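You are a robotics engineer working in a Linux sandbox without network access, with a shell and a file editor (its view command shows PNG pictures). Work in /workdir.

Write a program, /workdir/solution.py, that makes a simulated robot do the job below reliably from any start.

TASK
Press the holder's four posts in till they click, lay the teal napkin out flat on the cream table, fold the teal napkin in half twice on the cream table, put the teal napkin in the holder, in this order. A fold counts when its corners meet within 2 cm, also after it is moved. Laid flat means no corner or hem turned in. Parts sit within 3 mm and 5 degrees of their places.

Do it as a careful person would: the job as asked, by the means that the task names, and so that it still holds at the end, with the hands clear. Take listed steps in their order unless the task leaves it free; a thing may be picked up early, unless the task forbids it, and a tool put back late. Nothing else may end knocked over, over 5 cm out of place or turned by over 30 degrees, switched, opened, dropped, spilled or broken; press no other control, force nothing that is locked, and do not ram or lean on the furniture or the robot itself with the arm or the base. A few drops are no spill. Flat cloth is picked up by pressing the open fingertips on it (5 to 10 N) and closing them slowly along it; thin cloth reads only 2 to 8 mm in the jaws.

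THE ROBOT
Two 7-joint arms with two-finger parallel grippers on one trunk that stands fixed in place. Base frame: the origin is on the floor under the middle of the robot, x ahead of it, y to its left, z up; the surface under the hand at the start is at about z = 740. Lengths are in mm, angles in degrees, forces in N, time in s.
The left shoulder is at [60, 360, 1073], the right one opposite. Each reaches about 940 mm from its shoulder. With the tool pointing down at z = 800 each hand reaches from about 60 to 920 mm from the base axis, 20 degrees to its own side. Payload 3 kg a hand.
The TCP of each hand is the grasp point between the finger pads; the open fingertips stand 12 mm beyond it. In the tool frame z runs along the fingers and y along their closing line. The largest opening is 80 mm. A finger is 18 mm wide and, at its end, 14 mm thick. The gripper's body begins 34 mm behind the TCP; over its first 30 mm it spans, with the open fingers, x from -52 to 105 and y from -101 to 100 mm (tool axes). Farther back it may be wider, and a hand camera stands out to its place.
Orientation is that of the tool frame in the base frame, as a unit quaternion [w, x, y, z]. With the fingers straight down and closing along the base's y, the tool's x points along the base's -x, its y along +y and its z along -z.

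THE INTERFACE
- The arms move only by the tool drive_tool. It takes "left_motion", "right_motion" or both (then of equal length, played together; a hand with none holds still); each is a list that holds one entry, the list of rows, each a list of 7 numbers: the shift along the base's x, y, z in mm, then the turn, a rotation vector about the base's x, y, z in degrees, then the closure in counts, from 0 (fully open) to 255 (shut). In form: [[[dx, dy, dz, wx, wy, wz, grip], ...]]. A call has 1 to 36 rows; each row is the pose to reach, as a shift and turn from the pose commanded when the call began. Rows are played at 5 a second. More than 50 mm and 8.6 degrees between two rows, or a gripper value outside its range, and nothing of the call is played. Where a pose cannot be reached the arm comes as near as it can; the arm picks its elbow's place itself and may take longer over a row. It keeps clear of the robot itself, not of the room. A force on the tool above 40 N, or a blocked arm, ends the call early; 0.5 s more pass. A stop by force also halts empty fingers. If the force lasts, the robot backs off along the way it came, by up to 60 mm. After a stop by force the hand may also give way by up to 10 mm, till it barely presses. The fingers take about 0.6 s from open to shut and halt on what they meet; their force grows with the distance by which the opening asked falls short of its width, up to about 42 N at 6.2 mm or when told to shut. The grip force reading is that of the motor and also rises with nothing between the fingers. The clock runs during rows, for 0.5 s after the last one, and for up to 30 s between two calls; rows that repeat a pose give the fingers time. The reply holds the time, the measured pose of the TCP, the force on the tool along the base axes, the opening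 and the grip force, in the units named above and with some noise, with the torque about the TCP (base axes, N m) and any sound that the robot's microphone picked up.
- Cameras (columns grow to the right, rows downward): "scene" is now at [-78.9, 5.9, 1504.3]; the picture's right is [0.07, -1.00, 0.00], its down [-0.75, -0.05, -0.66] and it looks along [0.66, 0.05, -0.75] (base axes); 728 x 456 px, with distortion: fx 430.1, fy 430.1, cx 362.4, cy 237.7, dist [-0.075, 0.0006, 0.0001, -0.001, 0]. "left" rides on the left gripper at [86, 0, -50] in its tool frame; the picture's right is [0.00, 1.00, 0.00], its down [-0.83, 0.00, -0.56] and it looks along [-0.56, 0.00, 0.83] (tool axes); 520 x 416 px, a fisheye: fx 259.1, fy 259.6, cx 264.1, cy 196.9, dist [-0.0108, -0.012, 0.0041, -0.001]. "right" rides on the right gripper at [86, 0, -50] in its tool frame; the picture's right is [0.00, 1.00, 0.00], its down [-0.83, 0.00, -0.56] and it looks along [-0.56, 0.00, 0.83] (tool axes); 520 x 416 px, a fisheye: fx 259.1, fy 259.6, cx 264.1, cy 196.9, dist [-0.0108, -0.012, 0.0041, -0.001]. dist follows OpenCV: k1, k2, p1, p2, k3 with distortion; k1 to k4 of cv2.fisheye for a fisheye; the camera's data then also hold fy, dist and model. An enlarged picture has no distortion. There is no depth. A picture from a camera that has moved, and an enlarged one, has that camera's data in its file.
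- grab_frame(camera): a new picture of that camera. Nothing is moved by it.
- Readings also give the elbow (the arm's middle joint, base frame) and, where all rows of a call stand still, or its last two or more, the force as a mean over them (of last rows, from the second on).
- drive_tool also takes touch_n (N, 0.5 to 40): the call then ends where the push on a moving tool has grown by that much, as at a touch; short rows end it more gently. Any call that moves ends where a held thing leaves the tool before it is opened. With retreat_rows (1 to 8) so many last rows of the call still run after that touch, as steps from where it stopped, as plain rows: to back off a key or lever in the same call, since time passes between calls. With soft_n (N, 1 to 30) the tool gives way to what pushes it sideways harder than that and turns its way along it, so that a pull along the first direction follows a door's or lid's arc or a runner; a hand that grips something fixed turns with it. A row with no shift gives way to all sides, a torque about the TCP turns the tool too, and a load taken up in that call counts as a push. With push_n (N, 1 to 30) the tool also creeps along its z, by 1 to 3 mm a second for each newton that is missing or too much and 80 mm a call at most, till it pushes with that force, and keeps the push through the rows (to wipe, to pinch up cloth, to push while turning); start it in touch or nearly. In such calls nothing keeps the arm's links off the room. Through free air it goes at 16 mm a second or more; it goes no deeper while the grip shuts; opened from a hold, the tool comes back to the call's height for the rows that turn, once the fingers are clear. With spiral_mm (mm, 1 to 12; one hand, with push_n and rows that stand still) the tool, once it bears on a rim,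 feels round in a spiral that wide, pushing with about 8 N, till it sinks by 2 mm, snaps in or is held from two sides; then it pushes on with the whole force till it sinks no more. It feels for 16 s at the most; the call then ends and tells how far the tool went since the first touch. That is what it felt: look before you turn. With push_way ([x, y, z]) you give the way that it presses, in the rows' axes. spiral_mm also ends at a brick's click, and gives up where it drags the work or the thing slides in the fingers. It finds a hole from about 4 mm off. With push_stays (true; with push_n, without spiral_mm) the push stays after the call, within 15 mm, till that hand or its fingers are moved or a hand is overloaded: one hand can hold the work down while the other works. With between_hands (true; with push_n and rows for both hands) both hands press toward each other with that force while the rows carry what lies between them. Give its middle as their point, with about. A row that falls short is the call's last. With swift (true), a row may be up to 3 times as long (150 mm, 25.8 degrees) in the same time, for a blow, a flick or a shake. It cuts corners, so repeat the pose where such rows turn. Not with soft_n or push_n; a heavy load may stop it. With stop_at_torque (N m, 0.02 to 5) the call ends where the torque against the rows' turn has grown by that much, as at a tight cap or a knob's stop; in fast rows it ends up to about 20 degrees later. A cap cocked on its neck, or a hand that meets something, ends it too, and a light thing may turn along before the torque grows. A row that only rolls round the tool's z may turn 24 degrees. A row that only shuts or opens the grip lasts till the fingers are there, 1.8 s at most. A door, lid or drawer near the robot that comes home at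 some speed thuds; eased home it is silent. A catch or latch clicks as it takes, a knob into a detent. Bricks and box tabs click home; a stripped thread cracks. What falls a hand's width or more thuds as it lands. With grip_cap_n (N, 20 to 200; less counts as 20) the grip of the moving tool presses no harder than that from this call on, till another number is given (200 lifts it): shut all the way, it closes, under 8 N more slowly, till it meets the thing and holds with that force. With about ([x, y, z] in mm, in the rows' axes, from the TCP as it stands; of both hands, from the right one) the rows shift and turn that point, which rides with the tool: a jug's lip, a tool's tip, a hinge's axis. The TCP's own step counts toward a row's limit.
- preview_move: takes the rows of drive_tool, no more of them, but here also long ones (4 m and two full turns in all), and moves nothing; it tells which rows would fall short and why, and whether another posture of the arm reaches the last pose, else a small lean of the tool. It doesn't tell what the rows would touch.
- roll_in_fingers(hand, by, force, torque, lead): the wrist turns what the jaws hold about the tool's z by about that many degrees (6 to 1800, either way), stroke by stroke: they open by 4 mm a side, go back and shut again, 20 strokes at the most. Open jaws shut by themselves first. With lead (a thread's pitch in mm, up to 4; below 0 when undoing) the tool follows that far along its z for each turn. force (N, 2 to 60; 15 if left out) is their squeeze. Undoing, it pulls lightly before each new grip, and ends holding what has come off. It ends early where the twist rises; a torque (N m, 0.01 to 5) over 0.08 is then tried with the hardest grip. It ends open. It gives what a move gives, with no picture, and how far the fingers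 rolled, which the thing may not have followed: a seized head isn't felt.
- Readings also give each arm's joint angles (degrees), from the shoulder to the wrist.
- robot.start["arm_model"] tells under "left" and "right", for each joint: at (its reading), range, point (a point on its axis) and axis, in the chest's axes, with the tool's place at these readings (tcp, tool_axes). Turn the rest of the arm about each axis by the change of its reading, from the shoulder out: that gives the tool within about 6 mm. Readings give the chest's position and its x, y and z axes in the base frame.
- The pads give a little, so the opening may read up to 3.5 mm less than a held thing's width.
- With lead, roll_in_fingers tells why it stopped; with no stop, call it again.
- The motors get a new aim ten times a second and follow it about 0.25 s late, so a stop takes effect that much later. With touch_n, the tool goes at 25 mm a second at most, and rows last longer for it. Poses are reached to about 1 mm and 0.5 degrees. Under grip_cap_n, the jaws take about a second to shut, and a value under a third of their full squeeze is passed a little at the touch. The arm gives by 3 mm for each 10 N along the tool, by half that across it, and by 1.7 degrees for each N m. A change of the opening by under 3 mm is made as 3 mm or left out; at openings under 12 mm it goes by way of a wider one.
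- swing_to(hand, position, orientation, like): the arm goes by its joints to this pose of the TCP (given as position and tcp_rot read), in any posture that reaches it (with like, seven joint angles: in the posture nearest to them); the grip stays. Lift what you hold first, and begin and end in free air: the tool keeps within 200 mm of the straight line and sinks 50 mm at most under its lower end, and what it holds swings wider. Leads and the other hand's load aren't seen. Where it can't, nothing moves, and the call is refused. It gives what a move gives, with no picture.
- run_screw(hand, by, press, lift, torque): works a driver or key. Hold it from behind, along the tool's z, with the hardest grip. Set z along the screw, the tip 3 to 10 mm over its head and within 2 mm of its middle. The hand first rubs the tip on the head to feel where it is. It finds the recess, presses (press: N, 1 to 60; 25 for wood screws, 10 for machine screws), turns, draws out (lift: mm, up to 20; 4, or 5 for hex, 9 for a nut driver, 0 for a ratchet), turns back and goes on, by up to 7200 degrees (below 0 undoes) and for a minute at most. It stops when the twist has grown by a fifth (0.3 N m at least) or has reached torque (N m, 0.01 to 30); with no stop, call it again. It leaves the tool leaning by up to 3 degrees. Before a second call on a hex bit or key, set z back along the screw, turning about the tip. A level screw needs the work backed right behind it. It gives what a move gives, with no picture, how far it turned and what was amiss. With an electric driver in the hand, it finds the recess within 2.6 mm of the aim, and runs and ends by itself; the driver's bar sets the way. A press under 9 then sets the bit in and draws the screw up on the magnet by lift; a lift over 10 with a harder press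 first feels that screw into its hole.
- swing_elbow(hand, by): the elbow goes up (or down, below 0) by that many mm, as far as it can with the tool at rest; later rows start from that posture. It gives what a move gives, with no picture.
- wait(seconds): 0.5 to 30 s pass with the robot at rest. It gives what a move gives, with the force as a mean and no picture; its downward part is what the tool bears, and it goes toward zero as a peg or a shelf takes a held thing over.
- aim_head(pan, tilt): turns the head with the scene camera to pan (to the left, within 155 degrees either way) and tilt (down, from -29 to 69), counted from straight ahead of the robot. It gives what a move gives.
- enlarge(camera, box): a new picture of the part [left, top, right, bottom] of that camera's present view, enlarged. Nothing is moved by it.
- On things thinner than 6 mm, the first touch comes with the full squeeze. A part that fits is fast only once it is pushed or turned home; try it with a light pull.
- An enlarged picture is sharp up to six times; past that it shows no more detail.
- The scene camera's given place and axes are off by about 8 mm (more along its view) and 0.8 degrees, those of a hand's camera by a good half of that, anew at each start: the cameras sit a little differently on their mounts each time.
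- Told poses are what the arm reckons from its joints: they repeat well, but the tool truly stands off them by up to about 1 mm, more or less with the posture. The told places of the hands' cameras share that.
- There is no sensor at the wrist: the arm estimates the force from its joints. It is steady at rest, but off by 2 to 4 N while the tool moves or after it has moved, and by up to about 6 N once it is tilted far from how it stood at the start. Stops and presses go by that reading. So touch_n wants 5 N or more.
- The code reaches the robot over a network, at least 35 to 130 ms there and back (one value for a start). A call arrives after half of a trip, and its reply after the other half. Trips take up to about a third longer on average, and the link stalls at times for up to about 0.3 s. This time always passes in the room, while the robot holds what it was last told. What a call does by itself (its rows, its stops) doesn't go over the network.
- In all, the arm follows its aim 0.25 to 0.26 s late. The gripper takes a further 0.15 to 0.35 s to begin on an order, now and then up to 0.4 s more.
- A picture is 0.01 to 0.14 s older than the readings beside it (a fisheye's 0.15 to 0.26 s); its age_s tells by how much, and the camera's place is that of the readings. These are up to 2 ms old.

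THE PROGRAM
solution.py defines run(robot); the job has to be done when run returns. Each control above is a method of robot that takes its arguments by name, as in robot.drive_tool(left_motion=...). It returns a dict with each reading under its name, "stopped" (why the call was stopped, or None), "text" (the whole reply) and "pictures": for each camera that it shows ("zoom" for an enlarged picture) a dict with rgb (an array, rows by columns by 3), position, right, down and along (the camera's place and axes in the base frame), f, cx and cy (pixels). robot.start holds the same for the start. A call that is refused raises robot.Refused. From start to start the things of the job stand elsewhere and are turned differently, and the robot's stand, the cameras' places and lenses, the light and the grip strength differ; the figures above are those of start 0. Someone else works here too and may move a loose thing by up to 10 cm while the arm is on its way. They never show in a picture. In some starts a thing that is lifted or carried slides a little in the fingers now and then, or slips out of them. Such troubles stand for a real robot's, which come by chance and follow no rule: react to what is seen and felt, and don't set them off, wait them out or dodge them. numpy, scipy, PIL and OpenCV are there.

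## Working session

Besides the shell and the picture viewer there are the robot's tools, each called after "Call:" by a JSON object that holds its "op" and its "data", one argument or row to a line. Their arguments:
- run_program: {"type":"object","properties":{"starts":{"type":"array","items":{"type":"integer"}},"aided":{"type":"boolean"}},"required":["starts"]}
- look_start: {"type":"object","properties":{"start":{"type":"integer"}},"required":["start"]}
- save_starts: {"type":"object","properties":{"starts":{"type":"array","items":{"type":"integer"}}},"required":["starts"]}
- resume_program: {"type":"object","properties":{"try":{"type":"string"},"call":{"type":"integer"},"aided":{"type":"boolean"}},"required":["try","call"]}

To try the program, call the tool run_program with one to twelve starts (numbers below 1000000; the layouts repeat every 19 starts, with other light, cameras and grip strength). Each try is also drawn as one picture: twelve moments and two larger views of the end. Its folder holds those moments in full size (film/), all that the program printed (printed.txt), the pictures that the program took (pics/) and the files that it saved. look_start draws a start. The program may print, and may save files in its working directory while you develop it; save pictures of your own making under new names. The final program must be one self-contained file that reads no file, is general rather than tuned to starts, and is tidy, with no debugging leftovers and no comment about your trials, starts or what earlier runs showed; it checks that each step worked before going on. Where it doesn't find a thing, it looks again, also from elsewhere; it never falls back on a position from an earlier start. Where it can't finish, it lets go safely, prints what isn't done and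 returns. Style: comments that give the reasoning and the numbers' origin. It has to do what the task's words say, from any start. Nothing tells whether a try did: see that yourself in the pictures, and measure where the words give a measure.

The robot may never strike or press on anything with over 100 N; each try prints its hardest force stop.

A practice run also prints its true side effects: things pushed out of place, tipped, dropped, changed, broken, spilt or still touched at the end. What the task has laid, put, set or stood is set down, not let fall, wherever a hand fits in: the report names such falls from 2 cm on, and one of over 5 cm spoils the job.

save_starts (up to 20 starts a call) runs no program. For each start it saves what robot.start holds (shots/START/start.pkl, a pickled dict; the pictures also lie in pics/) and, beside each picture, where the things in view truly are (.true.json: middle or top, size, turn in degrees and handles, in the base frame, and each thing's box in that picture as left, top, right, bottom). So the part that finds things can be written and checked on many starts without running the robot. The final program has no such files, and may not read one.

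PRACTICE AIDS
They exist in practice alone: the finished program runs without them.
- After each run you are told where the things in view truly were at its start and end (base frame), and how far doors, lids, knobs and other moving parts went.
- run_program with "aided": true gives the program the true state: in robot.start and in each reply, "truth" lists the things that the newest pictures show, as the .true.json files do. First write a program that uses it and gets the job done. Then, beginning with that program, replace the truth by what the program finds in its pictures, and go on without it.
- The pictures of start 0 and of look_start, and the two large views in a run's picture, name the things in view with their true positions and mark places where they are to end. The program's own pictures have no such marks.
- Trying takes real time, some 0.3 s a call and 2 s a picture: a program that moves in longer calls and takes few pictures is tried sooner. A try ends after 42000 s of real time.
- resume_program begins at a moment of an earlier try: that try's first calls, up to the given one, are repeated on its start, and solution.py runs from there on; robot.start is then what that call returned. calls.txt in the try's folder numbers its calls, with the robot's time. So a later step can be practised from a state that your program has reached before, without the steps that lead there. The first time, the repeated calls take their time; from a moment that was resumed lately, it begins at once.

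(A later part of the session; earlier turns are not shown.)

```bash
cd /workdir && cat src/e_shape.py src/f_cloth.py
```

```text
# ---- Making out the napkin ----

NAPKIN = 372.0      # its side; pale lines part it into four by four cells
CELL = 84.0         # the teal of a cell
LINE = 9.0          # the pale line on two sides of each cell; so two hems have a pale border and two have none


class Tip:
    """A point of the outline: its place, the way out from it, its opening angle, and how far round it lies."""

    def __init__(self, place, out, opening, along):
        self.place, self.out, self.opening, self.along = place, out, opening, along
        self.true = False   # whether it is one of the napkin's own corners
        self.blunt = False  # whether a close look has shown it to be turned in
    def __repr__(self): return f"{'C' if self.true else 't'}{self.place.astype(int)}"  # DEV


def teal_in(view, cream, grid):
    """Which points of a grid the view shows as teal: over about half of the napkin's own tint."""
    tint = view.sample(grid, tints(view, cream))[..., 0] * seen(view, grid)
    return tint < (min(-0.15, 0.45 * np.median(tint[tint < -0.15])) if np.any(tint < -0.15) else -0.15)


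class Outline:
    """The napkin as one view shows it, taken to lie at one height."""

    def __init__(self, view, cream, table, level=TABLE_Z + 2):
        chart = self.chart = Chart(table, np.array([360.0, 510.0]), 1.5)
        self.view, self.cream, self.level = view, cream, level
        self.teal = teal_in(view, cream, chart.grid(level)) & chart.mask(placed(rectangle(*TABLE_SIZE), table))
        # Closing by 14 mm bridges the pale lines.
        size = 2 * round(7 / chart.step) + 1
        whole = cv2.morphologyEx(self.teal.astype(np.uint8), cv2.MORPH_CLOSE,
                                 cv2.getStructuringElement(cv2.MORPH_ELLIPSE, (size, size)))
        contours = cv2.findContours(whole, cv2.RETR_EXTERNAL, cv2.CHAIN_APPROX_NONE)[0]
        contour = max(contours, key=cv2.contourArea, default=np.zeros((1, 1, 2), np.int32))
        self.area = cv2.contourArea(contour) * chart.step ** 2
        self.found = self.area > CELL ** 2
        if self.found:
            points = ndimage.gaussian_filter1d(chart.places(contour[:, 0]), 1.0, axis=0, mode="wrap")
            way = np.r_[0, np.cumsum(np.linalg.norm(np.roll(points, -1, 0) - points, axis=1))]
            marks = np.arange(0, way[-1], 2.0)
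            self.points = np.transpose([np.interp(marks, way[:-1], column, period=way[-1]) for column in points.T])
            self.mask, self.girth = chart.mask(self.points), way[-1]
            self.middle = chart.places(np.argwhere(self.mask).mean(0)[::-1])
            self.tips = self.find_tips()
            self.mark_corners()
            middle, sides, angle = cv2.minAreaRect(self.points.astype(np.float32))
            self.box = np.array([*middle, wrap(angle + 90 * (sides[0] < sides[1]), 180)])    # along its length
            self.length, self.width = max(sides), min(sides)
            self.fill = self.area / np.prod(sides)

    def find_tips(self):
        """The outline's points, judged over 40 mm to each side."""
        back, ahead = np.roll(self.points, 20, 0) - self.points, np.roll(self.points, -20, 0) - self.points
        back, ahead = (v / np.linalg.norm(v, axis=1, keepdims=True) for v in (back, ahead))
        turn = np.degrees(np.arctan2(ahead[:, 0] * back[:, 1] - ahead[:, 1] * back[:, 0], np.sum(ahead * back, 1)))
        opening = (turn * np.sign(cv2.contourArea(self.points.astype(np.float32), True))) % 360
        sharp = (opening == ndimage.minimum_filter1d(opening, 25, mode="wrap")) & (opening < 150)
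        return [Tip(self.points[i], unit(-back[i] - ahead[i]), opening[i], 2.0 * i) for i in np.flatnonzero(sharp)]

    def mark_corners(self):
        """A true corner is the tip of a whole cell; a fold cuts its cells short."""
        labels, count = ndimage.label(ndimage.binary_erosion(self.teal & self.mask))
        # The sixteenth largest patch as a share of a cell; the erosion takes 0.07 off it.
        self.least_cell = np.sort(np.r_[np.zeros(16), np.bincount(labels.ravel())[1:]])[-16] * (self.chart.step / CELL) ** 2
        for label in range(1, count + 1):
            cell = self.chart.places(np.argwhere(labels == label)[:, ::-1]).astype(np.float32)
            if not 0.55 < len(cell) * (self.chart.step / CELL) ** 2 < 1.25:
                continue
            box = cv2.minAreaRect(cell)
            fill = len(cell) * self.chart.step ** 2 / np.prod(box[1])
            if fill < 0.72 or min(box[1]) < 0.7 * CELL or max(box[1]) > 1.2 * CELL:
                continue
            for tip in self.tips:
                for vertex in cv2.boxPoints(box):
                    out = unit(vertex - box[0])
                    if dist(vertex, tip.place) < 17 and tip.opening < 120 and out @ tip.out > 0.9:
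                        tip.true, tip.out = True, out

    def corners(self):
        """The tips that lie outermost along the four diagonals of its box, each with that diagonal."""
        ways = [heading(self.box[2] + turn) for turn in (45, 135, 225, 315)]
        return [(max(self.tips, key=lambda tip: tip.place @ out), out) for out in ways]

    def depth(self, place):
        """How far inside the outline a place lies."""
        return cv2.pointPolygonTest(self.points.astype(np.float32), (float(place[0]), float(place[1])), True)

    def side(self, angle):
        """The way out from the box's side that faces nearest to that angle, and how far out that side lies."""
        turn = 90 * round((angle - self.box[2]) / 90)
        return heading(self.box[2] + turn), (self.width if turn % 180 else self.length) / 2

    def bordered_way(self, along):
        """Of a direction and its opposite, the one whose hem has the pale border: darker and bluer than the table."""
        image = tints(self.view, self.cream, 0.5)
        own = (self.points - self.box[:2]) @ np.array([along, left_of(along)]).T

        def paleness(sign):
            hem = self.points[(sign * own[:, 0] > np.max(sign * own[:, 0]) - 25)
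                              & (np.abs(own[:, 1]) < np.abs(own[:, 1]).max() - 30)]
            lines = hem[:, None] + sign * np.array([3, 5, 7, 15, 18, 21])[:, None] * along
            t = self.view.sample(np.dstack([lines, np.full(lines.shape[:2], self.level)]), image)
            return np.median(np.sum((t[:, :3] - t[:, 3:])[..., [0, 2]], axis=(1, 2)))

        log("  border", round(paleness(1) / 3, 2), round(paleness(-1) / 3, 2))  # DEV
        return min((1, -1), key=paleness) * along

    def shift_to(self, view, cream, place):
        """How far a closer view puts the cloth round that place from here, and how well the two then agree."""
        patch, wide = Chart(place, 90.0, 1.5), Chart(place, 111.0, 1.5)
        grid = patch.grid(self.level)
        close = (teal_in(view, cream, grid) - 0.5) * seen(view, grid)
        cells = self.chart.cells(wide.grid(0)).astype(np.float32)
        own = cv2.remap(self.teal.astype(np.float32), cells[..., 0], cells[..., 1], cv2.INTER_LINEAR) - 0.5
        _, best, _, cell = cv2.minMaxLoc(cv2.matchTemplate(own, close.astype(np.float32), cv2.TM_CCORR))
        return patch.origin - wide.places(cell), best / max(np.sum(close ** 2), 1.0)


def find_corner(view, cream, place, out):
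    """The cloth's outermost point near a place, pale border included, and its width 6 mm behind that; or None.

    An open corner is 14 to 27 mm wide there, one that is turned in 30 and more.
    """
    steps = np.arange(-70.0, 70.1, 0.5)
    grid = place + steps[:, None, None] * out + steps[:, None] * left_of(out)
    grid = np.dstack([grid, np.full(grid.shape[:2], TABLE_Z + 2)])
    teal, visible = teal_in(view, cream, grid), seen(view, grid)
    tint, gap = view.sample(grid, tints(view, cream))[..., 0], ndimage.distance_transform_edt(~teal) * 0.5
    table = (gap > 16) & (gap < 30) & visible
    if not (teal.any() and table.any()):
        return None
    # The border is bluer than the table by 0.06 and more.
    cloth = ndimage.binary_opening((tint < np.median(tint[table]) - 0.04) & (gap < 14) & visible, iterations=3)
    end = max(np.flatnonzero(cloth.sum(1) > 2), default=0)
    if not 12 <= end < len(steps) - 1:
        return None
    return grid[end - 6][cloth[end - 6]].mean(0)[:2] + 3 * out, cloth[end - 12].sum() * 0.5


def tint_across(view, cream, place, across):
    """The red/green tint on a line of 60 mm through a place on the cloth: (steps along it, tints)."""
    steps = np.arange(-30.0, 30.1, 0.5)
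    grid = place + steps[:, None] * across + np.arange(-8.0, 8.1, 2.0)[:, None, None] * left_of(across)
    grid = np.dstack([grid, np.full(grid.shape[:2], TABLE_Z + 4)])
    return steps, np.median(view.sample(grid, tints(view, cream))[..., 0], axis=0)


def find_line(view, cream, place, across):
    """The middle of the pale line that runs by a place, square to `across`; or None."""
    steps, tint = tint_across(view, cream, place, across)
    teal, peak = np.median(tint), ndimage.uniform_filter1d(tint, 12).argmax()
    pale = ndimage.label(tint > (teal + tint[peak]) / 2)[0]
    line = steps[pale == pale[peak]]
    log("  line", round(teal, 2), round(tint[peak], 2), line.min(), line.max())  # DEV
    if tint[peak] - teal < 0.12 or not 0.4 * LINE < np.ptp(line) < 1.8 * LINE:
        return None
    return place + line.mean() * across


def find_edge(view, cream, place, out):
    """Where the teal ends near a place, going that way out; or None."""
    steps, tint = tint_across(view, cream, place, out)
    teal = steps[tint < min(-0.15, 0.45 * tint.min())]
    return place + teal.max() * out if len(teal) and teal.max() < steps[-1] else None
# ---- Handling cloth ----

PINCH_JAWS = 44.0           # narrower jaws raise no ridge in a cloth this stiff
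PINCH_PUSH = 7.0            # the task gives 5 to 10 N
HOLDING = 0.9               # one layer reads about 1.8 in the jaws, empty ones up to 0.7
TOUCH_Z = TABLE_Z + TIP     # the TCP with the fingertips on the table
OVER_POSTS = 835.0          # the TCP with the fingertips 10 mm over a post
# A brush, as (way out from a corner's tip, fingertips over the table): low to draw out a ruck,
# then higher to turn a standing flap of 16 mm over by its tip, and down on that flap.
BRUSH = ((-52, 4.5), (-26, 4.5), (-12, 9), (6, 9), (6, 1.5))


class Pinch:
    """Where open jaws come down on the cloth, and the angle across which they close, give or take `slack`.

    The hand shifts by `sweep` as they close; at half the jaws' width one finger stands still and the other rakes.
    With no push, they close just over the cloth, round something that stands up from it.
    """

    def __init__(self, place, angle, jaws=PINCH_JAWS, sweep=(0.0, 0.0), slack=0, push=PINCH_PUSH, tilts=(0, 12, -15, 22, -28)):
        self.place, self.angle, self.jaws, self.slack, self.push = np.array(place), angle, jaws, slack, push
        self.sweep, self.tilts = np.array(sweep), tilts


class Hold:
    """The hands that hold the cloth, moving as one body; its angle is square to the line between them."""

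    def __init__(self, poses, angle=0.0):
        places = [poses[hand].p[:2] for hand in HANDS if hand in poses]
        self.middle, self.gap = np.mean(places, 0), dist(places[0], places[-1])
        self.angle = wrap(angle_of(places[0] - places[-1]) - 90) if len(poses) == 2 else angle
        self.yaws = {hand: pose.yaw - self.angle for hand, pose in poses.items()}
        # Hands that stand close keep their lean along that line, which holds their wrists apart.
        self.splays = {hand: pose.lean @ heading(self.angle + 90) if 0 < self.gap < 220 else 0.0 for hand, pose in poses.items()}

    def poses(self, middle, z, angle):
        """The hands' poses there, leaning along that angle as little as their reach allows; or None."""
        ahead = heading(angle)
        for lean in (0, 8, -8, 16, -16, 24, -24, 32, 40, 48, 56):
            poses = {hand: Pose(at(middle + SIDE[hand] * self.gap / 2 * left_of(ahead), z), yaw + angle,
                                lean * ahead + self.splays[hand] * left_of(ahead))
                     for hand, yaw in self.yaws.items()}
            if all(reaches(hand, pose) for hand, pose in poses.items()):
                return poses
        return None

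    def lift_way(self, middle, z, angle):
        """Up by 200 mm at the most, and on in an even turn to that place."""
        low = min(z, TOUCH_Z + 200)
        return [self.poses(self.middle + t * (middle - self.middle), low + t * (z - low),
                           self.angle + t * (angle - self.angle)) for t in np.linspace(0, 1, 5)]


class Hands:
    """Pinches, carries and lets go of the napkin."""

    def __init__(self, room):
        self.room, self.rig = room, room.rig
        self.pinches = {}

    # -- planning --

    @staticmethod
    def footprint(pose):
        """The outline of the hand's body from above."""
        return cv2.convexHull(np.vstack([pose.p + HAND_BODY @ pose.rot.T, pose.p])[:, :2].astype(np.float32))

    def apart(self, poses):
        """Whether the hands keep 15 mm between them."""
        outlines = [self.footprint(pose) for pose in poses]
        return all(cv2.pointPolygonTest(one, tuple(map(float, p)), True) < -15
                   for one, other in itertools.permutations(outlines, 2)
                   for t in (0, 0.25, 0.5, 0.75) for p in (other + t * (np.roll(other, 1, 0) - other))[:, 0])

    def stances(self, hand, pinch):
        """(cost, pose) of the best ways in which a hand can make that pinch."""
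        out = []
        for turn in range(-pinch.slack, pinch.slack + 1, 30):
            for half in range(-2, 3):
                yaw = wrap(pinch.angle, 180) + turn + 180 * half
                poses = (tilted(at(pinch.place, self.room.level_at(pinch.place) + dip(tilt)), yaw, tilt)
                         for tilt in pinch.tilts)
                # With the wrist nearly straight the arm misjudges its push, by as much as 60 N.
                pose = next((pose for pose in poses if self.room.clear(hand, pose, pinch.jaws)
                             and (wrist_bend(hand, pose) > 20 or not pinch.push)), None)
                if pose is not None:
                    out.append((0.3 * abs(turn) + abs(pose.tilt) + 0.1 * abs(yaw - bearing(hand, pinch.place)), pose))
        return sorted(out, key=lambda option: option[0])[:7]

    def approach(self, poses):
        """The way to over those poses; the wrists do their turning while the hands are still far apart."""
        def between(hand, along, turned):
            start, end = self.rig.pose(hand), poses[hand].at_height(TRAVEL_Z + 30)
            turn = start.blend(end, turned)
            return Pose(start.blend(end, along).p, turn.yaw, turn.lean)

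        return [{hand: between(hand, *shares) for hand in poses} for shares in ((0.3, 0.5), (0.6, 1), (1, 1))]

    def plan(self, pinches, route):
        """The best poses for {hand: pinch} from which `route` finds the hold a clear way; or None."""
        options = itertools.product(*(self.stances(hand, pinch) for hand, pinch in pinches.items()))
        previews = 0
        for option in sorted(options, key=lambda option: sum(cost for cost, _ in option)):
            poses = {hand: pose for hand, (_, pose) in zip(pinches, option)}
            way = self.apart(poses.values()) and route(Hold(poses))
            if way and all(way) and all(self.room.clear(hand, pose, 0.0) for stop in way for hand, pose in stop.items()):
                if self.rig.can_follow(self.approach(poses) + [poses] + way):
                    return poses
                previews += 1
                if previews == 3:
                    break
        return None

    # -- moving --

    def holds(self, hand):
        return self.rig.width(hand) > HOLDING

    def poses(self, hands=None):
        return {hand: self.rig.pose(hand) for hand in hands or self.pinches}

    def shift(self, by, hands=None, **options):
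        return self.rig.go({hand: pose.moved(by) for hand, pose in self.poses(hands).items()}, **options)

    def hover(self, pinches, poses):
        """Takes the open hands to over their poses; False if they didn't get there."""
        self.pinches = pinches
        jaws = max(pinch.jaws for pinch in pinches.values())
        way = self.approach(poses)
        self.rig.follow({h: [stop[h] for stop in way] + [pose.at_height(TRAVEL_Z)] for h, pose in poses.items()},
                        speed=225, opening=jaws, rest=1)
        for hand in poses:
            self.room.mind_elbow(hand)
        return all(dist(self.rig.pose(h).p, pose.at_height(TRAVEL_Z).p) < 8 for h, pose in poses.items())

    def descend(self, poses, jaws=None):
        """Comes down to those poses; from a post's height on by touch, since things may have been moved."""
        self.rig.go({h: pose.at_height(max(min(self.rig.pose(h).p[2], OVER_POSTS), pose.p[2] + 20)) for h, pose in poses.items()},
                    speed=150, opening=jaws)
        self.rig.go(poses, speed=40, touch_n=12)

    def press(self, force, hands):
        """Lets the hands creep down till they push with that force."""
        for _ in range(5):
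            self.rig.play({h: [(self.rig.pose(h), self.rig.opening[h])] * 5 for h in hands}, push_n=force, push_way=STRAIGHT_DOWN)
            if min(self.rig.force(hand)[2] for hand in hands) > 0.7 * force:
                break

    def work_jaws(self, opening, shifts, rows, **options):
        """Takes the jaws evenly to an opening while each hand of {hand: shift} shifts level."""
        steps = np.r_[np.linspace(0, 1, rows + 1)[1:], 1, 1]
        self.rig.play({h: [(pose.moved(at(t * shifts[h], 0)), (1 - t) * self.rig.opening[h] + t * opening) for t in steps]
                       for h, pose in self.poses(shifts).items()}, **options)

    def pinch(self, poses, jaws=None):
        """From above, presses the fingers on the cloth, closes them and lifts a little; True if all hold."""
        push = max(pinch.push for pinch in self.pinches.values())
        self.descend({h: pose.moved((10 if push else 7) * UP) for h, pose in poses.items()}, jaws)
        if push:
            self.press(push, poses)
        off = [(self.rig.pose(h).p - poses[h].p) for h in poses]; f = [self.rig.force(h)[2] for h in poses]  # DEV
        self.work_jaws(0.0, {h: self.pinches[h].sweep for h in poses}, 8,
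                       **(dict(push_n=push, push_way=STRAIGHT_DOWN) if push else {}))
        self.shift(15 * UP, poses, speed=60)
        log("  pinch", *poses.values(), "off", *off, "F", np.array(f), "w", [self.rig.width(h) for h in poses], "t", self.rig.now["time_s"])  # DEV
        return all(map(self.holds, poses))

    def carry(self, way, speed, rest=1):
        """Takes the hands through a list of {hand: pose}; True if they get to its end and still hold.

        A call ends early where a hand loses its hold or an elbow has to dodge, so it goes on from there.
        """
        way = list(filter(None, way))
        for _ in range(4):
            way = [self.poses()] + way
            reply = self.rig.follow({h: [poses[h] for poses in way[1:]] for h in self.pinches}, speed, rest=rest)
            now = self.poses()
            if all(dist(now[h].p, way[-1][h].p) < 8 for h in now):
                return all(map(self.holds, now))
            log("  short", now, [l for l in reply["text"].splitlines() if "out of reach" in l])  # DEV
            if "blocked" in str(reply["stopped"]):
                self.rig.raise_elbow("left")
            elif max(np.linalg.norm(self.rig.force(hand)) for hand in now) > 25:
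                break
            detours = [sum(dist(a[h].p, now[h].p) + dist(now[h].p, b[h].p) - dist(a[h].p, b[h].p) for h in now)
                       for a, b in zip(way, way[1:])]
            way = way[int(np.argmin(detours)) + 1:]
        return False

    def draw_taut(self, most, ease):
        """Parts the hands slowly till the cloth pulls, and eases off, or till they are `most` apart."""
        hold = Hold(self.poses())

        def part(by, **options):
            way = at(left_of(heading(hold.angle)) * by / 2, 0)
            return self.rig.go({h: pose.moved(SIDE[h] * way) for h, pose in self.poses().items()}, **options)

        if len(self.pinches) == 2 and hold.gap < most and part(most - hold.gap, speed=14, touch_n=6)["stopped"]:
            f = [self.rig.force(h)[1] for h in HANDS]  # DEV
            part(-ease, speed=40)
            log("  taut", round(hold.gap), round(Hold(self.poses()).gap), np.array(f), np.array([self.rig.force(h)[1] for h in HANDS]))  # DEV

    def set_down(self):
        """Where a carry has ended early, takes the cloth down to the middle of the lane."""
        if any(self.holds(h) and pose.p[2] > self.room.level_at(pose.p) + TIP + 40 for h, pose in self.poses().items()):
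            hold = Hold(self.poses())
            log("  set down", self.poses())  # DEV
            high = max(TRAVEL_Z, *(pose.p[2] for pose in self.poses().values()))
            spot = np.array([self.room.table[0] - 20, self.room.lane])
            self.carry([hold.poses(hold.middle, high, hold.angle), hold.poses(spot - [60, 0], high, hold.angle / 2),
                        hold.poses(spot, OVER_POSTS, 0)], 120)
            if all(pose.p[2] < OVER_POSTS + 10 for pose in self.poses().values()):
                self.descend({h: pose.at_height(TOUCH_Z + 14) for h, pose in self.poses().items()})

    def let_go(self, shifts=None):
        """Opens the jaws and rises."""
        self.set_down()
        self.work_jaws(max(pinch.jaws for pinch in self.pinches.values()),
                       shifts or {h: -pinch.sweep for h, pinch in self.pinches.items()}, 6)
        self.shift(40 * UP, speed=80)
        self.rig.go({h: pose.at_height(max(pose.p[2], TRAVEL_Z + 55)) for h, pose in self.poses().items()})

    def heap_aside(self, outline, avoid):
        """Lifts the napkin by a pinch near its middle, but off the places to avoid, and heaps it on open table."""
        spot = self.room.open_spot(130.0)

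        def route(hold):
            return [hold.poses(place, TOUCH_Z + z, 0) for place, z in
                    ((hold.middle, 150), (hold.middle, 350), (spot - [50, 0], 350), (spot, 150), (spot + [40, 0], 25))]

        places = [place for place in Chart(outline.middle, 120.0, 20.0).grid(0)[..., :2].reshape(-1, 2)
                  if outline.depth(place) > 20 and all(dist(place, other) > 45 for other in avoid)]
        for place, hand in itertools.product(sorted(places, key=lambda place: dist(place, outline.middle)), HANDS):
            pinches = {hand: Pinch(place, 0, 56.0, slack=90)}
            poses = self.plan(pinches, route)
            if poses:
                if self.hover(pinches, poses) and self.pinch(poses):
                    self.carry(route(Hold(self.poses())), 120)
                return self.let_go()

    def stroke(self, place, out):
        """(hand, poses) of a brush outward over a corner, begun with the camera over that corner; or None."""
        strokes = []
        for hand, tilt, turn in itertools.product(HANDS, (0, 12, -15, -28), range(-180, 181, 30)):
            way = [tilted(at(place + step * out, TABLE_Z + dip(tilt) + gap), bearing(hand, place) + turn, tilt)
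                   for step, gap in BRUSH]
            if all(self.room.clear(hand, pose, 0.0) for pose in (way[0], way[-1])) and reaches(hand, way[0].at_height(TRAVEL_Z + 55)):
                cost = abs(tilt) + 15 * heading(way[0].yaw) @ out + 0.05 * abs(turn) - 10 * SIDE[hand] * out[1]
                strokes.append((cost, hand, way))
        return min(strokes, key=lambda stroke: stroke[0])[1:] if strokes else None

    def brush(self, hand, way):
        """Makes that stroke with shut fingers, and rests on the corner, since a crease gives slowly."""
        self.descend({hand: way[0]}, 0.0)
        self.rig.follow({hand: way[1:]}, speed=25, rest=8, touch_n=12)
        self.shift(25 * UP, [hand], speed=80)
```

```bash
cd /workdir && cat src/g_napkin.py src/h_main.py
```

```text
# ---- Steps 2 to 4: the napkin ----

WIDEST_HOLD = 340.0     # two corners of a hem are held about 310 apart
FOLD_HANG = 170.0       # how deep a half hangs under the fingertips, less what is in the jaws
TEAL_AREA = (NAPKIN - LINE) ** 2
POINTED = 28.5          # between the bluntness of an open corner and that of one turned in
NEAT, PASSABLE, ASKEW = 12.0, 17.0, 50.0
NEAREST_X = 310.0       # the hands fold up no closer to the trunk


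class Napkin:
    """Lays the napkin flat, folds it twice and puts it in the holder."""

    def __init__(self, room):
        self.room, self.rig, self.hands = room, room.rig, Hands(room)
        self.near = room.table[0] - TABLE_SIZE[0] / 2
        self.laid = None    # where the hands last let go, and the way they were going
        self.rim = 0.0      # how much of the pale line shows along the last crease
        self.chance = np.random.default_rng(0)

    def clear_lane(self):
        """Slides the holder to the table's right edge; the work is done between it and the block."""
        room = self.room
        room.slide_holder(np.array([np.clip(room.holder[0], self.near + 150, 660),
                                    room.table[1] - TABLE_SIZE[1] / 2 + 142, 90 * round(room.holder[2] / 90)]), 15.0, 8.0)
        room.refind_block()
        right = placed(rectangle(HOLDER_SIDE, HOLDER_SIDE), room.holder)[:, 1].max()
        left = placed(rectangle(*BLOCK_SIZE), room.block)[:, 1].min()
        room.lane = min(right + 280, max((right + left) / 2, left - 225))
        log("lane", round(self.room.lane), "near", round(self.near), "between", round(right), round(left)); dump_state(room)  # DEV

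    def see(self, tag="", level=TABLE_Z + 2):
        """The napkin's outline from the head, which turns if it has to search."""
        room = self.room
        room.park()
        for aim in HEAD_AIMS:
            view, cream = room.look_from(aim), room.cream["scene"]
            rough = Outline(view, cream, room.table, level)
            if rough.found:
                low, high = rough.points.min(0) - 60, rough.points.max(0) + 60
                view = self.rig.enlarge(view, [(x, y, level) for x in (low[0], high[0]) for y in (low[1], high[1])])
                outline = Outline(view, cream, room.table, level)
                if outline.found:
                    keep(room, tag, view); log("SEE", tag, outline.box.round(), round(outline.length), round(outline.width), "fill", round(outline.fill, 3), "cell", round(outline.least_cell, 2), "area", round(outline.area / 1000), "C", sum(t.true for t in outline.tips), told(self.rig), "t", round(self.rig.now["time_s"]))  # DEV
                    return outline
        raise Trouble("the napkin is not to be seen")

    def sight(self, outline, pinches, poses):
        """Hovers and returns each hand's (view, shift of the cloth from the outline); None if that fails."""
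        if not self.hands.hover(pinches, poses):
            log("  hover failed", self.hands.poses())  # DEV
            return None
        sights = {}
        for hand, pinch in pinches.items():
            view = self.room.look(hand)
            shift, agreement = outline.shift_to(view, self.room.cream[hand], pinch.place)
            keep(self.room, "hover", view, hand); log("  shift", hand, shift, round(agreement, 2))  # DEV
            if agreement < 0.5:     # it has been moved; cloth that is in its place scores 0.8 and more
                return None
            sights[hand] = view, shift
        # Closer than 150 mm the arms dodge each other, and the left one meets the wall: so the hands keep their gap.
        hold = Hold(poses)
        if 0 < hold.gap < 175:
            line = left_of(heading(hold.angle))
            mean = np.mean([shift @ line for _, shift in sights.values()])
            sights = {hand: (view, shift + (mean - shift @ line) * line) for hand, (view, shift) in sights.items()}
        return sights

    def lay_way(self, hold, end, angle, length, hang, way=1):
        """The way that lifts a cloth of that length, which hangs `hang` deep, and lays it down behind the hands.

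        They stop at `end`. Where the reach allows, the hem first touches on a slope of 1 in 3, so it trails and
        cannot tuck under; from then on the hands go ahead faster than they sink, which draws the cloth straight.
        """
        ahead = way * heading(angle)
        for lead in (125, 90, 60, 35, 10):
            start = end - (length + lead) * ahead
            if start[0] > NEAREST_X and hold.poses(start, TOUCH_Z + hang + 35, angle):
                break
        marks = ((length + lead, hang + 5), (length - 25, hang - 50), (55, 32), (22, 9), (0, 8))
        return (hold.lift_way(start, TOUCH_Z + hang + 35, angle),
                [hold.poses(end - back * ahead, TOUCH_Z + z, angle) for back, z in marks])

    # -- laying it flat --

    def open_corner(self, place, out):
        """Brushes out the corner near that place; returns where it is, and whether it then ends in a point."""
        room, found = self.room, None
        for brushed in (False, True):
            stroke = self.hands.stroke(place, out)
            if stroke is None:
                break
            hand, way = stroke
            room.park([OTHER[hand]])
            room.travel(hand, way[0].at_height(TRAVEL_Z), rest=1)
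            view = room.look(hand)
            found = find_corner(view, room.cream[hand], place, out)
            keep(room, "corner", view, hand); log("  corner", hand, place.astype(int), found and (found[0].astype(int), found[1]), corner_truth(self.rig, view, place))  # DEV
            if found is None:
                break
            way, place = [pose.moved(at(found[0] - place, 0)) for pose in way], found[0]
            if not brushed and all(room.clear(hand, pose, 0.0) for pose in way):
                room.travel(hand, way[0].at_height(TRAVEL_Z))
                self.hands.brush(hand, way)
        return place, found is not None and found[1] < POINTED

    def trailed(self, place):
        """How far behind the hands a place lay when they last let go."""
        return 0.0 if self.laid is None else (self.laid[0] - place) @ self.laid[1]

    def lay_flat(self):
        """Takes the napkin up and lays it down till it lies flat, and returns its outline."""
        tucks, by_hem = 0, False
        for _ in range(20):
            outline = self.see("s0")
            if outline.area > 0.72 * TEAL_AREA and outline.fill > 0.83:
                # Corners that were held by their tips may have turned under; a brush would set that crease.
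                every = by_hem or outline.least_cell > 0.78 and outline.area > 0.96 * TEAL_AREA
                corners = [self.open_corner(tip.place, out) for tip, out in sorted(outline.corners(), key=lambda c: c[1][1])
                           if tip.opening < 135 and (every or self.trailed(tip.place) > 190)]
                blunt = [place for place, pointed in corners if not pointed]
                outline = self.see("s0b")
                # A hem turned in leaves its cells under 0.7; ridges left by the fingers take them to 0.72 at worst.
                if (len(corners) == 4 and not blunt and outline.least_cell > 0.7 and outline.fill > 0.935
                        and outline.area > 0.955 * TEAL_AREA):
                    log('FLAT')  # DEV
                    return outline
                for tip in outline.tips:
                    tip.blunt = any(dist(tip.place, place) < 45 for place in blunt)
                tucks += outline.area > 0.85 * TEAL_AREA and any(self.trailed(place) > 190 for place in blunt)
                log(" blunt", [b.astype(int) for b in blunt], "tucks", tucks)  # DEV
            for _, pinches, angle, way in self.moves(outline):
                by_hem = any(next(iter(pinches.values())).sweep)
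                # A corner that stays turned in after hanging free is creased under; face down, it can be brushed open.
                flip = tucks >= (1 if by_hem else 3)
                if self.spread(outline, pinches, angle, -way if flip else way):
                    log(" flipped" * flip)  # DEV
                    tucks, by_hem = (0, False) if flip else (tucks, by_hem)
                    break
            else:
                raise Trouble("no part of the napkin can be reached")
        raise Trouble("the napkin would not lie flat")

    def tip_worth(self, tip):
        """How likely a tip is one of the napkin's corners; they hang lowest, so they trail when it is laid down."""
        if tip.blunt:
            return 0.0
        return ((3.0 if tip.true else np.interp(tip.opening, (60, 100, 140), (1.6, 1.0, 0.2)))
                + np.interp(self.trailed(tip.place), (70, 220), (0, 2)))

    def pair_worth(self, outline, a, b):
        """How likely two tips are the ends of one hem; from those the napkin hangs flat."""
        span, line = dist(a.place, b.place), unit(b.place - a.place)
        worth = self.tip_worth(a) + self.tip_worth(b) + np.interp(span, (150, 340, 390, 430), (0, 1.5, 1.5, -3))
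        # Between opposite corners the outline is much longer than a hem.
        worth += np.interp(abs(wrap(a.along - b.along, outline.girth)), (400, 480), (0, -5))
        # A true corner's hems run off at 135 degrees to its way out.
        return worth + sum(np.interp(tip.out @ way, (-0.96, -0.86, -0.5, -0.2), (-2, 1.5, 1.5, 0))
                           for tip, way in ((a, line), (b, -line)) if tip.true)

    def tip_pinch(self, tip):
        """A blunt tip may be a corner that is turned in; the pinch keeps behind that, or it would set the crease."""
        depth = 48 if tip.blunt else 28 if tip.true else np.interp(tip.opening, (100, 115), (28, 48))
        return Pinch(tip.place - depth * tip.out, angle_of(tip.out) + 90, slack=60)

    def hem_pinches(self, left, right, inward):
        """Each hand rakes its corner along the hem, so that nothing is left beyond the fingers to turn over."""
        along = unit(left.place - right.place)
        return {hand: Pinch(tip.place - SIDE[hand] * (PINCH_JAWS / 2 + 3) * along + 4 * inward,
                            angle_of(inward), sweep=-SIDE[hand] * along * PINCH_JAWS / 2)
                for hand, tip in (("left", left), ("right", right))}

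    def moves(self, outline):
        """(worth, pinches, angle, way) of the ways to take the napkin up and lay it down more open.

        An edge is drawn the way it faces, so the cloth doesn't turn over in the fingers.
        """
        moves = []
        for left, right in itertools.permutations(outline.tips, 2):
            span, angle = dist(left.place, right.place), wrap(angle_of(left.place - right.place) - 90)
            pinches = {"left": self.tip_pinch(left), "right": self.tip_pinch(right)}
            # The arms need more room when one hand is behind the other, and most with the right one ahead.
            if dist(*(pinch.place for pinch in pinches.values())) < np.interp(angle, (-60, -30, 35, 60), (260, 165, 165, 210)):
                continue
            if -60 < angle < 100:
                worth = self.pair_worth(outline, left, right) - abs(angle) / 50
                way = 1 if ((left.place + right.place) / 2 - outline.middle) @ heading(angle) > 0 else -1
                moves.append((worth, pinches, 0, way))
                if (300 < span < 385 and outline.area > 0.63 * TEAL_AREA
                        and all(tip.opening < 122 and not tip.blunt for tip in (left, right))):
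                    moves.append((worth + 3, self.hem_pinches(left, right, -way * heading(angle)), 0, way))
        for tip, hand, angle in itertools.product(outline.tips, HANDS, (-35, -15)):
            moves.append((self.tip_worth(tip) - 1.5 - angle / 70, {hand: self.tip_pinch(tip)}, angle, 1))
        # Some chance keeps a move that achieved nothing from coming again and again.
        return sorted(moves, key=lambda move: -move[0] - 0.6 * self.chance.random())

    def spread(self, outline, pinches, angle, way):
        """Takes the napkin up by those pinches, draws it taut and lays it down; False if no way is found."""
        hands = self.hands
        size = (350.0, 320.0) if len(pinches) == 2 else (450.0, 420.0)
        end = np.array([max(780, self.near + 400) if way > 0 else max(400, self.near + 20), self.room.lane])
        end[1] += 200 * heading(angle)[1]

        def route(hold):
            lift = self.lay_way(hold, end, angle, *size, way)[0]
            hold.gap = hold.gap and max(hold.gap, 290.0 if any(pinches["left"].sweep) else WIDEST_HOLD)
            return lift + self.lay_way(hold, end, angle, *size, way)[1]

        poses = hands.plan(pinches, route)
        if poses is None:
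            return False
        log(" move", "hem" if any(next(iter(pinches.values())).sweep) else "tips", way, {h: p.place.astype(int) for h, p in pinches.items()})  # DEV
        sights = self.sight(outline, pinches, poses)
        if sights is None:
            return True
        poses = {hand: pose.moved(at(sights[hand][1], 0)) for hand, pose in poses.items()}
        hands.pinch(poses)
        for hand, pose in poses.items():
            deeper = pose.moved(at(12 * unit(outline.middle - pose.p[:2]), 0))
            if not hands.holds(hand) and self.room.clear(hand, deeper, 56.0):
                hands.pinch({hand: deeper}, 56.0)
        if all(map(hands.holds, poses)):
            if hands.carry(route(Hold(hands.poses()))[:5], 200):
                hands.draw_taut(WIDEST_HOLD, 8.0)
            log("  hang", round(Hold(hands.poses()).gap), [self.rig.width(h) for h in poses], told(self.rig))  # DEV
            hands.carry(self.lay_way(Hold(hands.poses()), end, angle, *size, way)[1], 150)
            self.laid = end, way * heading(angle)
        hands.let_go()
        return True

    # -- folding --

    def fold(self, outline, across, insets, jaws, middle, angle):
        """Halves the napkin: both hands pinch the crease and lift it, so the halves hang together, and lay it down.

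        `across` is about the direction square to the crease. The folded cloth comes to lie round `middle`,
        with the crease toward `angle`. False if nothing was moved.
        """
        hands = self.hands
        ahead = outline.side(across)[0]
        along, reach = outline.side(across + 90)

        def route(hold):
            return sum(self.lay_way(hold, middle + 73 * heading(angle), angle, NAPKIN / 2 - 5, FOLD_HANG), [])

        for inset in insets:
            pinches = {hand: Pinch(outline.box[:2] + SIDE[hand] * (reach - inset[hand]) * along, angle_of(along), jaws, push=9)
                       for hand in HANDS}
            poses = hands.plan(pinches, route)
            if poses and (inset is insets[-1] or not any(pose.tilt for pose in poses.values())):
                break
        sights = poses and self.sight(outline, pinches, poses)
        if not sights:
            log("  no fold", poses)  # DEV
            return False
        # The napkin's middle runs along one edge of its middle line: the edge toward the bordered hem.
        offset = LINE / 2 * outline.bordered_way(ahead)
        for hand, (view, shift) in sights.items():
            place = pinches[hand].place + shift
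            line = find_line(view, self.room.cream[hand], place - SIDE[hand] * 10 * along, ahead)
            place = place + offset + (0 if line is None else (line - place) @ ahead * ahead)
            poses[hand] = poses[hand].moved(at(place - pinches[hand].place, 0))
        self.rim = 6.0 if offset @ heading(Hold(poses).angle) > 0 else 0.0
        log("  centring", centring(self.rig, poses, ahead, offset))  # DEV
        hands.pinch(poses)
        self.lay_folded(route, jaws, angle, 110)
        return True

    def lay_folded(self, route, jaws, angle, speed):
        """Lifts the pinched crease and lays the cloth down along a route."""
        hands = self.hands
        if all(map(hands.holds, HANDS)):
            way = route(Hold(hands.poses()))
            hands.carry(way[:5], 120, rest=4)
            for h in HANDS: keep(self.room, "hang", self.rig.look(h), h)  # DEV
            log("  hang", [self.rig.width(h) for h in HANDS], told(self.rig))  # DEV
            hands.carry(way[5:], speed)
        # The trailing fingers stand still as the jaws open, so the crease falls forward.
        hands.let_go(dict.fromkeys(HANDS, jaws / 2 * heading(angle)))

    def fold_first(self, outline):
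        """Lays the strip aslant: the hands can't stand behind each other as close as the second fold needs."""
        insets = [{"left": 18, "right": right} for right in (18, 32, 46, 60)]
        return self.fold(outline, 0, insets, 60.0, np.array([max(575, self.near + 215), self.room.lane - 20]), -50)

    def fold_second(self, outline):
        """Wider jaws, for the lower layer's ridge rises less than the upper one's."""
        inset = dict.fromkeys(HANDS, outline.width / 2 - 78)
        return self.fold(outline, outline.box[2], [inset], 72.0, np.array([575.0, 165.0]), 0)

    def strip_misfit(self, outline):
        """About how far the corners are from meeting: each half sticks out by half of it."""
        return max(abs(outline.length - 367), 2 * abs(outline.width - 187), 400 * (0.955 - outline.fill))

    def square_misfit(self, outline):
        return max(2 * abs(outline.length - 190), 2 * abs(outline.width - 183), 400 * (0.955 - outline.fill))

    def lay_strip_again(self, outline):
        self.lay_again(outline, np.array([max(575, self.near + 215), self.room.lane - 20]), -50, 160)

    def lay_square_again(self, outline):
        self.lay_again(outline, np.array([575.0, 165.0]), 0, 75)

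    # -- into the holder --

    def fetch_holder(self):
        """Slides the holder to where both hands reach it, to the right of the folded napkin."""
        room = self.room
        room.slide_holder(np.array([np.clip(room.holder[0], self.near + 150, 590), -140.0, 90 * round(room.holder[2] / 90)]))

    def take_crease(self, outline, facing, spacing, route, angle, speed):
        """Takes the folded napkin up by its crease, which stands up aslant, and lays it down along a route."""
        hands = self.hands
        out, reach = outline.side(facing)
        for jaws, depth, sweep, push in ((34.0, 9, 5, 0), (44.0, 7, 22, PINCH_PUSH)):
            log("  crease", jaws, depth, sweep, push, "rim", self.rim)  # DEV
            inward = (depth - self.rim) * -out
            pinches = {hand: Pinch(outline.box[:2] + reach * out + inward + SIDE[hand] * spacing * left_of(out),
                                   angle_of(out) + 90, jaws, -sweep * out, push=push) for hand in HANDS}
            poses = hands.plan(pinches, route)
            sights = poses and self.sight(outline, pinches, poses)
            if not sights:
                log("  no crease", poses)  # DEV
                return False
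            for hand, (view, shift) in sights.items():
                guess = pinches[hand].place - inward + shift
                edge = find_edge(view, self.room.cream[hand], guess, out)
                log("  edge", guess, edge)  # DEV
                poses[hand] = poses[hand].moved(at((guess if edge is None else edge) + inward - pinches[hand].place, 0))
            held = hands.pinch(poses)
            for h in HANDS: keep(self.room, "crease", self.rig.look(h), h)  # DEV
            self.lay_folded(route, jaws, angle, speed)
            if held:
                break
        return True

    def lay_again(self, outline, middle, angle, spacing):
        def route(hold):
            return sum(self.lay_way(hold, middle + 80 * heading(angle), angle, NAPKIN / 2 - 5, FOLD_HANG + 5), [])

        return self.take_crease(outline, angle, spacing, route, angle, 110)

    def load(self, outline):
        """Lays the napkin down between the posts; its hems come down just behind the nearest one."""
        holder = self.room.holder
        angle = wrap(holder[2], 90)
        hang = FOLD_HANG
        marks = ((-95, hang + 70), (-102, hang + 5), (-55, hang - 15), (0, 112), (60, 38), (85, 14))

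        def route(hold):
            lay = [hold.poses(holder[:2] + s * heading(angle), HOLDER_Z + TIP + z, angle) for s, z in marks]
            lift = hold.lift_way(holder[:2] + marks[0][0] * heading(angle), HOLDER_Z + TIP + marks[0][1], angle)
            return [hold.poses(hold.middle, HOLDER_Z + TIP + marks[0][1], hold.angle)] + [
                poses and {h: pose.at_height(HOLDER_Z + TIP + marks[0][1]) for h, pose in poses.items()} for poses in lift[1:]] + lay[1:]

        return self.take_crease(outline, 0, 76, route, angle, 70)

    def is_loaded(self, outline):
        own = (outline.points - self.room.holder[:2]) @ np.array([heading(self.room.holder[2]), heading(self.room.holder[2] + 90)]).T
        return np.abs(own).max() < 125 and outline.length < 205 and outline.width > 145 and outline.fill > 0.88

    def halve(self, outline, fold, lay_again, misfit):
        """Makes a fold and checks it; returns the folded napkin's outline, or None if it has come out wrong."""
        area = outline.area
        for _ in range(3):
            fold(outline)
            outline = self.see(fold.__name__)
            if outline.area < 0.92 * area:     # else the crease has not been got hold of
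                break
        for _ in range(2):
            log(" misfit", round(misfit(outline)))  # DEV
            if not NEAT < misfit(outline) < ASKEW:
                break
            lay_again(outline)
            outline = self.see("again")
        log(" misfit", round(misfit(outline)))  # DEV
        return outline if misfit(outline) < PASSABLE else None

    def put_in_holder(self):
        """True once the folded napkin is seen to lie between the posts."""
        for _ in range(3):
            self.fetch_holder()
            outline = self.see("fetched")
            if self.square_misfit(outline) > ASKEW:
                break
            self.load(outline)
            if self.is_loaded(self.see("loaded", HOLDER_Z + 6)):
                return True
        return False

    def run(self):
        """Where a step has failed its check, it all begins again with laying the napkin flat."""
        for _ in range(5):
            self.clear_lane()
            outline = self.halve(self.lay_flat(), self.fold_first, self.lay_strip_again, self.strip_misfit)
            outline = outline and self.halve(outline, self.fold_second, self.lay_square_again, self.square_misfit)
            if outline and self.put_in_holder():
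                return
        raise Trouble("the napkin is not folded and in the holder")
# ---- The job ----

def run(robot):
    room = Room(robot)
    left_to_do = ["posts pressed in", "napkin laid flat, folded twice and put in the holder"]
    try:
        if not (room.survey() or room.survey()):
            raise Trouble("the holder's holes could not be made out")
        Posts(room).run()
        left_to_do.pop(0)
        log("posts done", room.rig.now["time_s"])  # DEV
        Napkin(room).run()
        left_to_do.pop(0)
    except Trouble as trouble:
        print(f"Not done: {'; '.join(left_to_do)} ({trouble}).")
    if room.home is not None:
        room.slide_holder(room.home)
    room.park()
    Napkin(room).see("end", HOLDER_Z + 6)  # DEV
```

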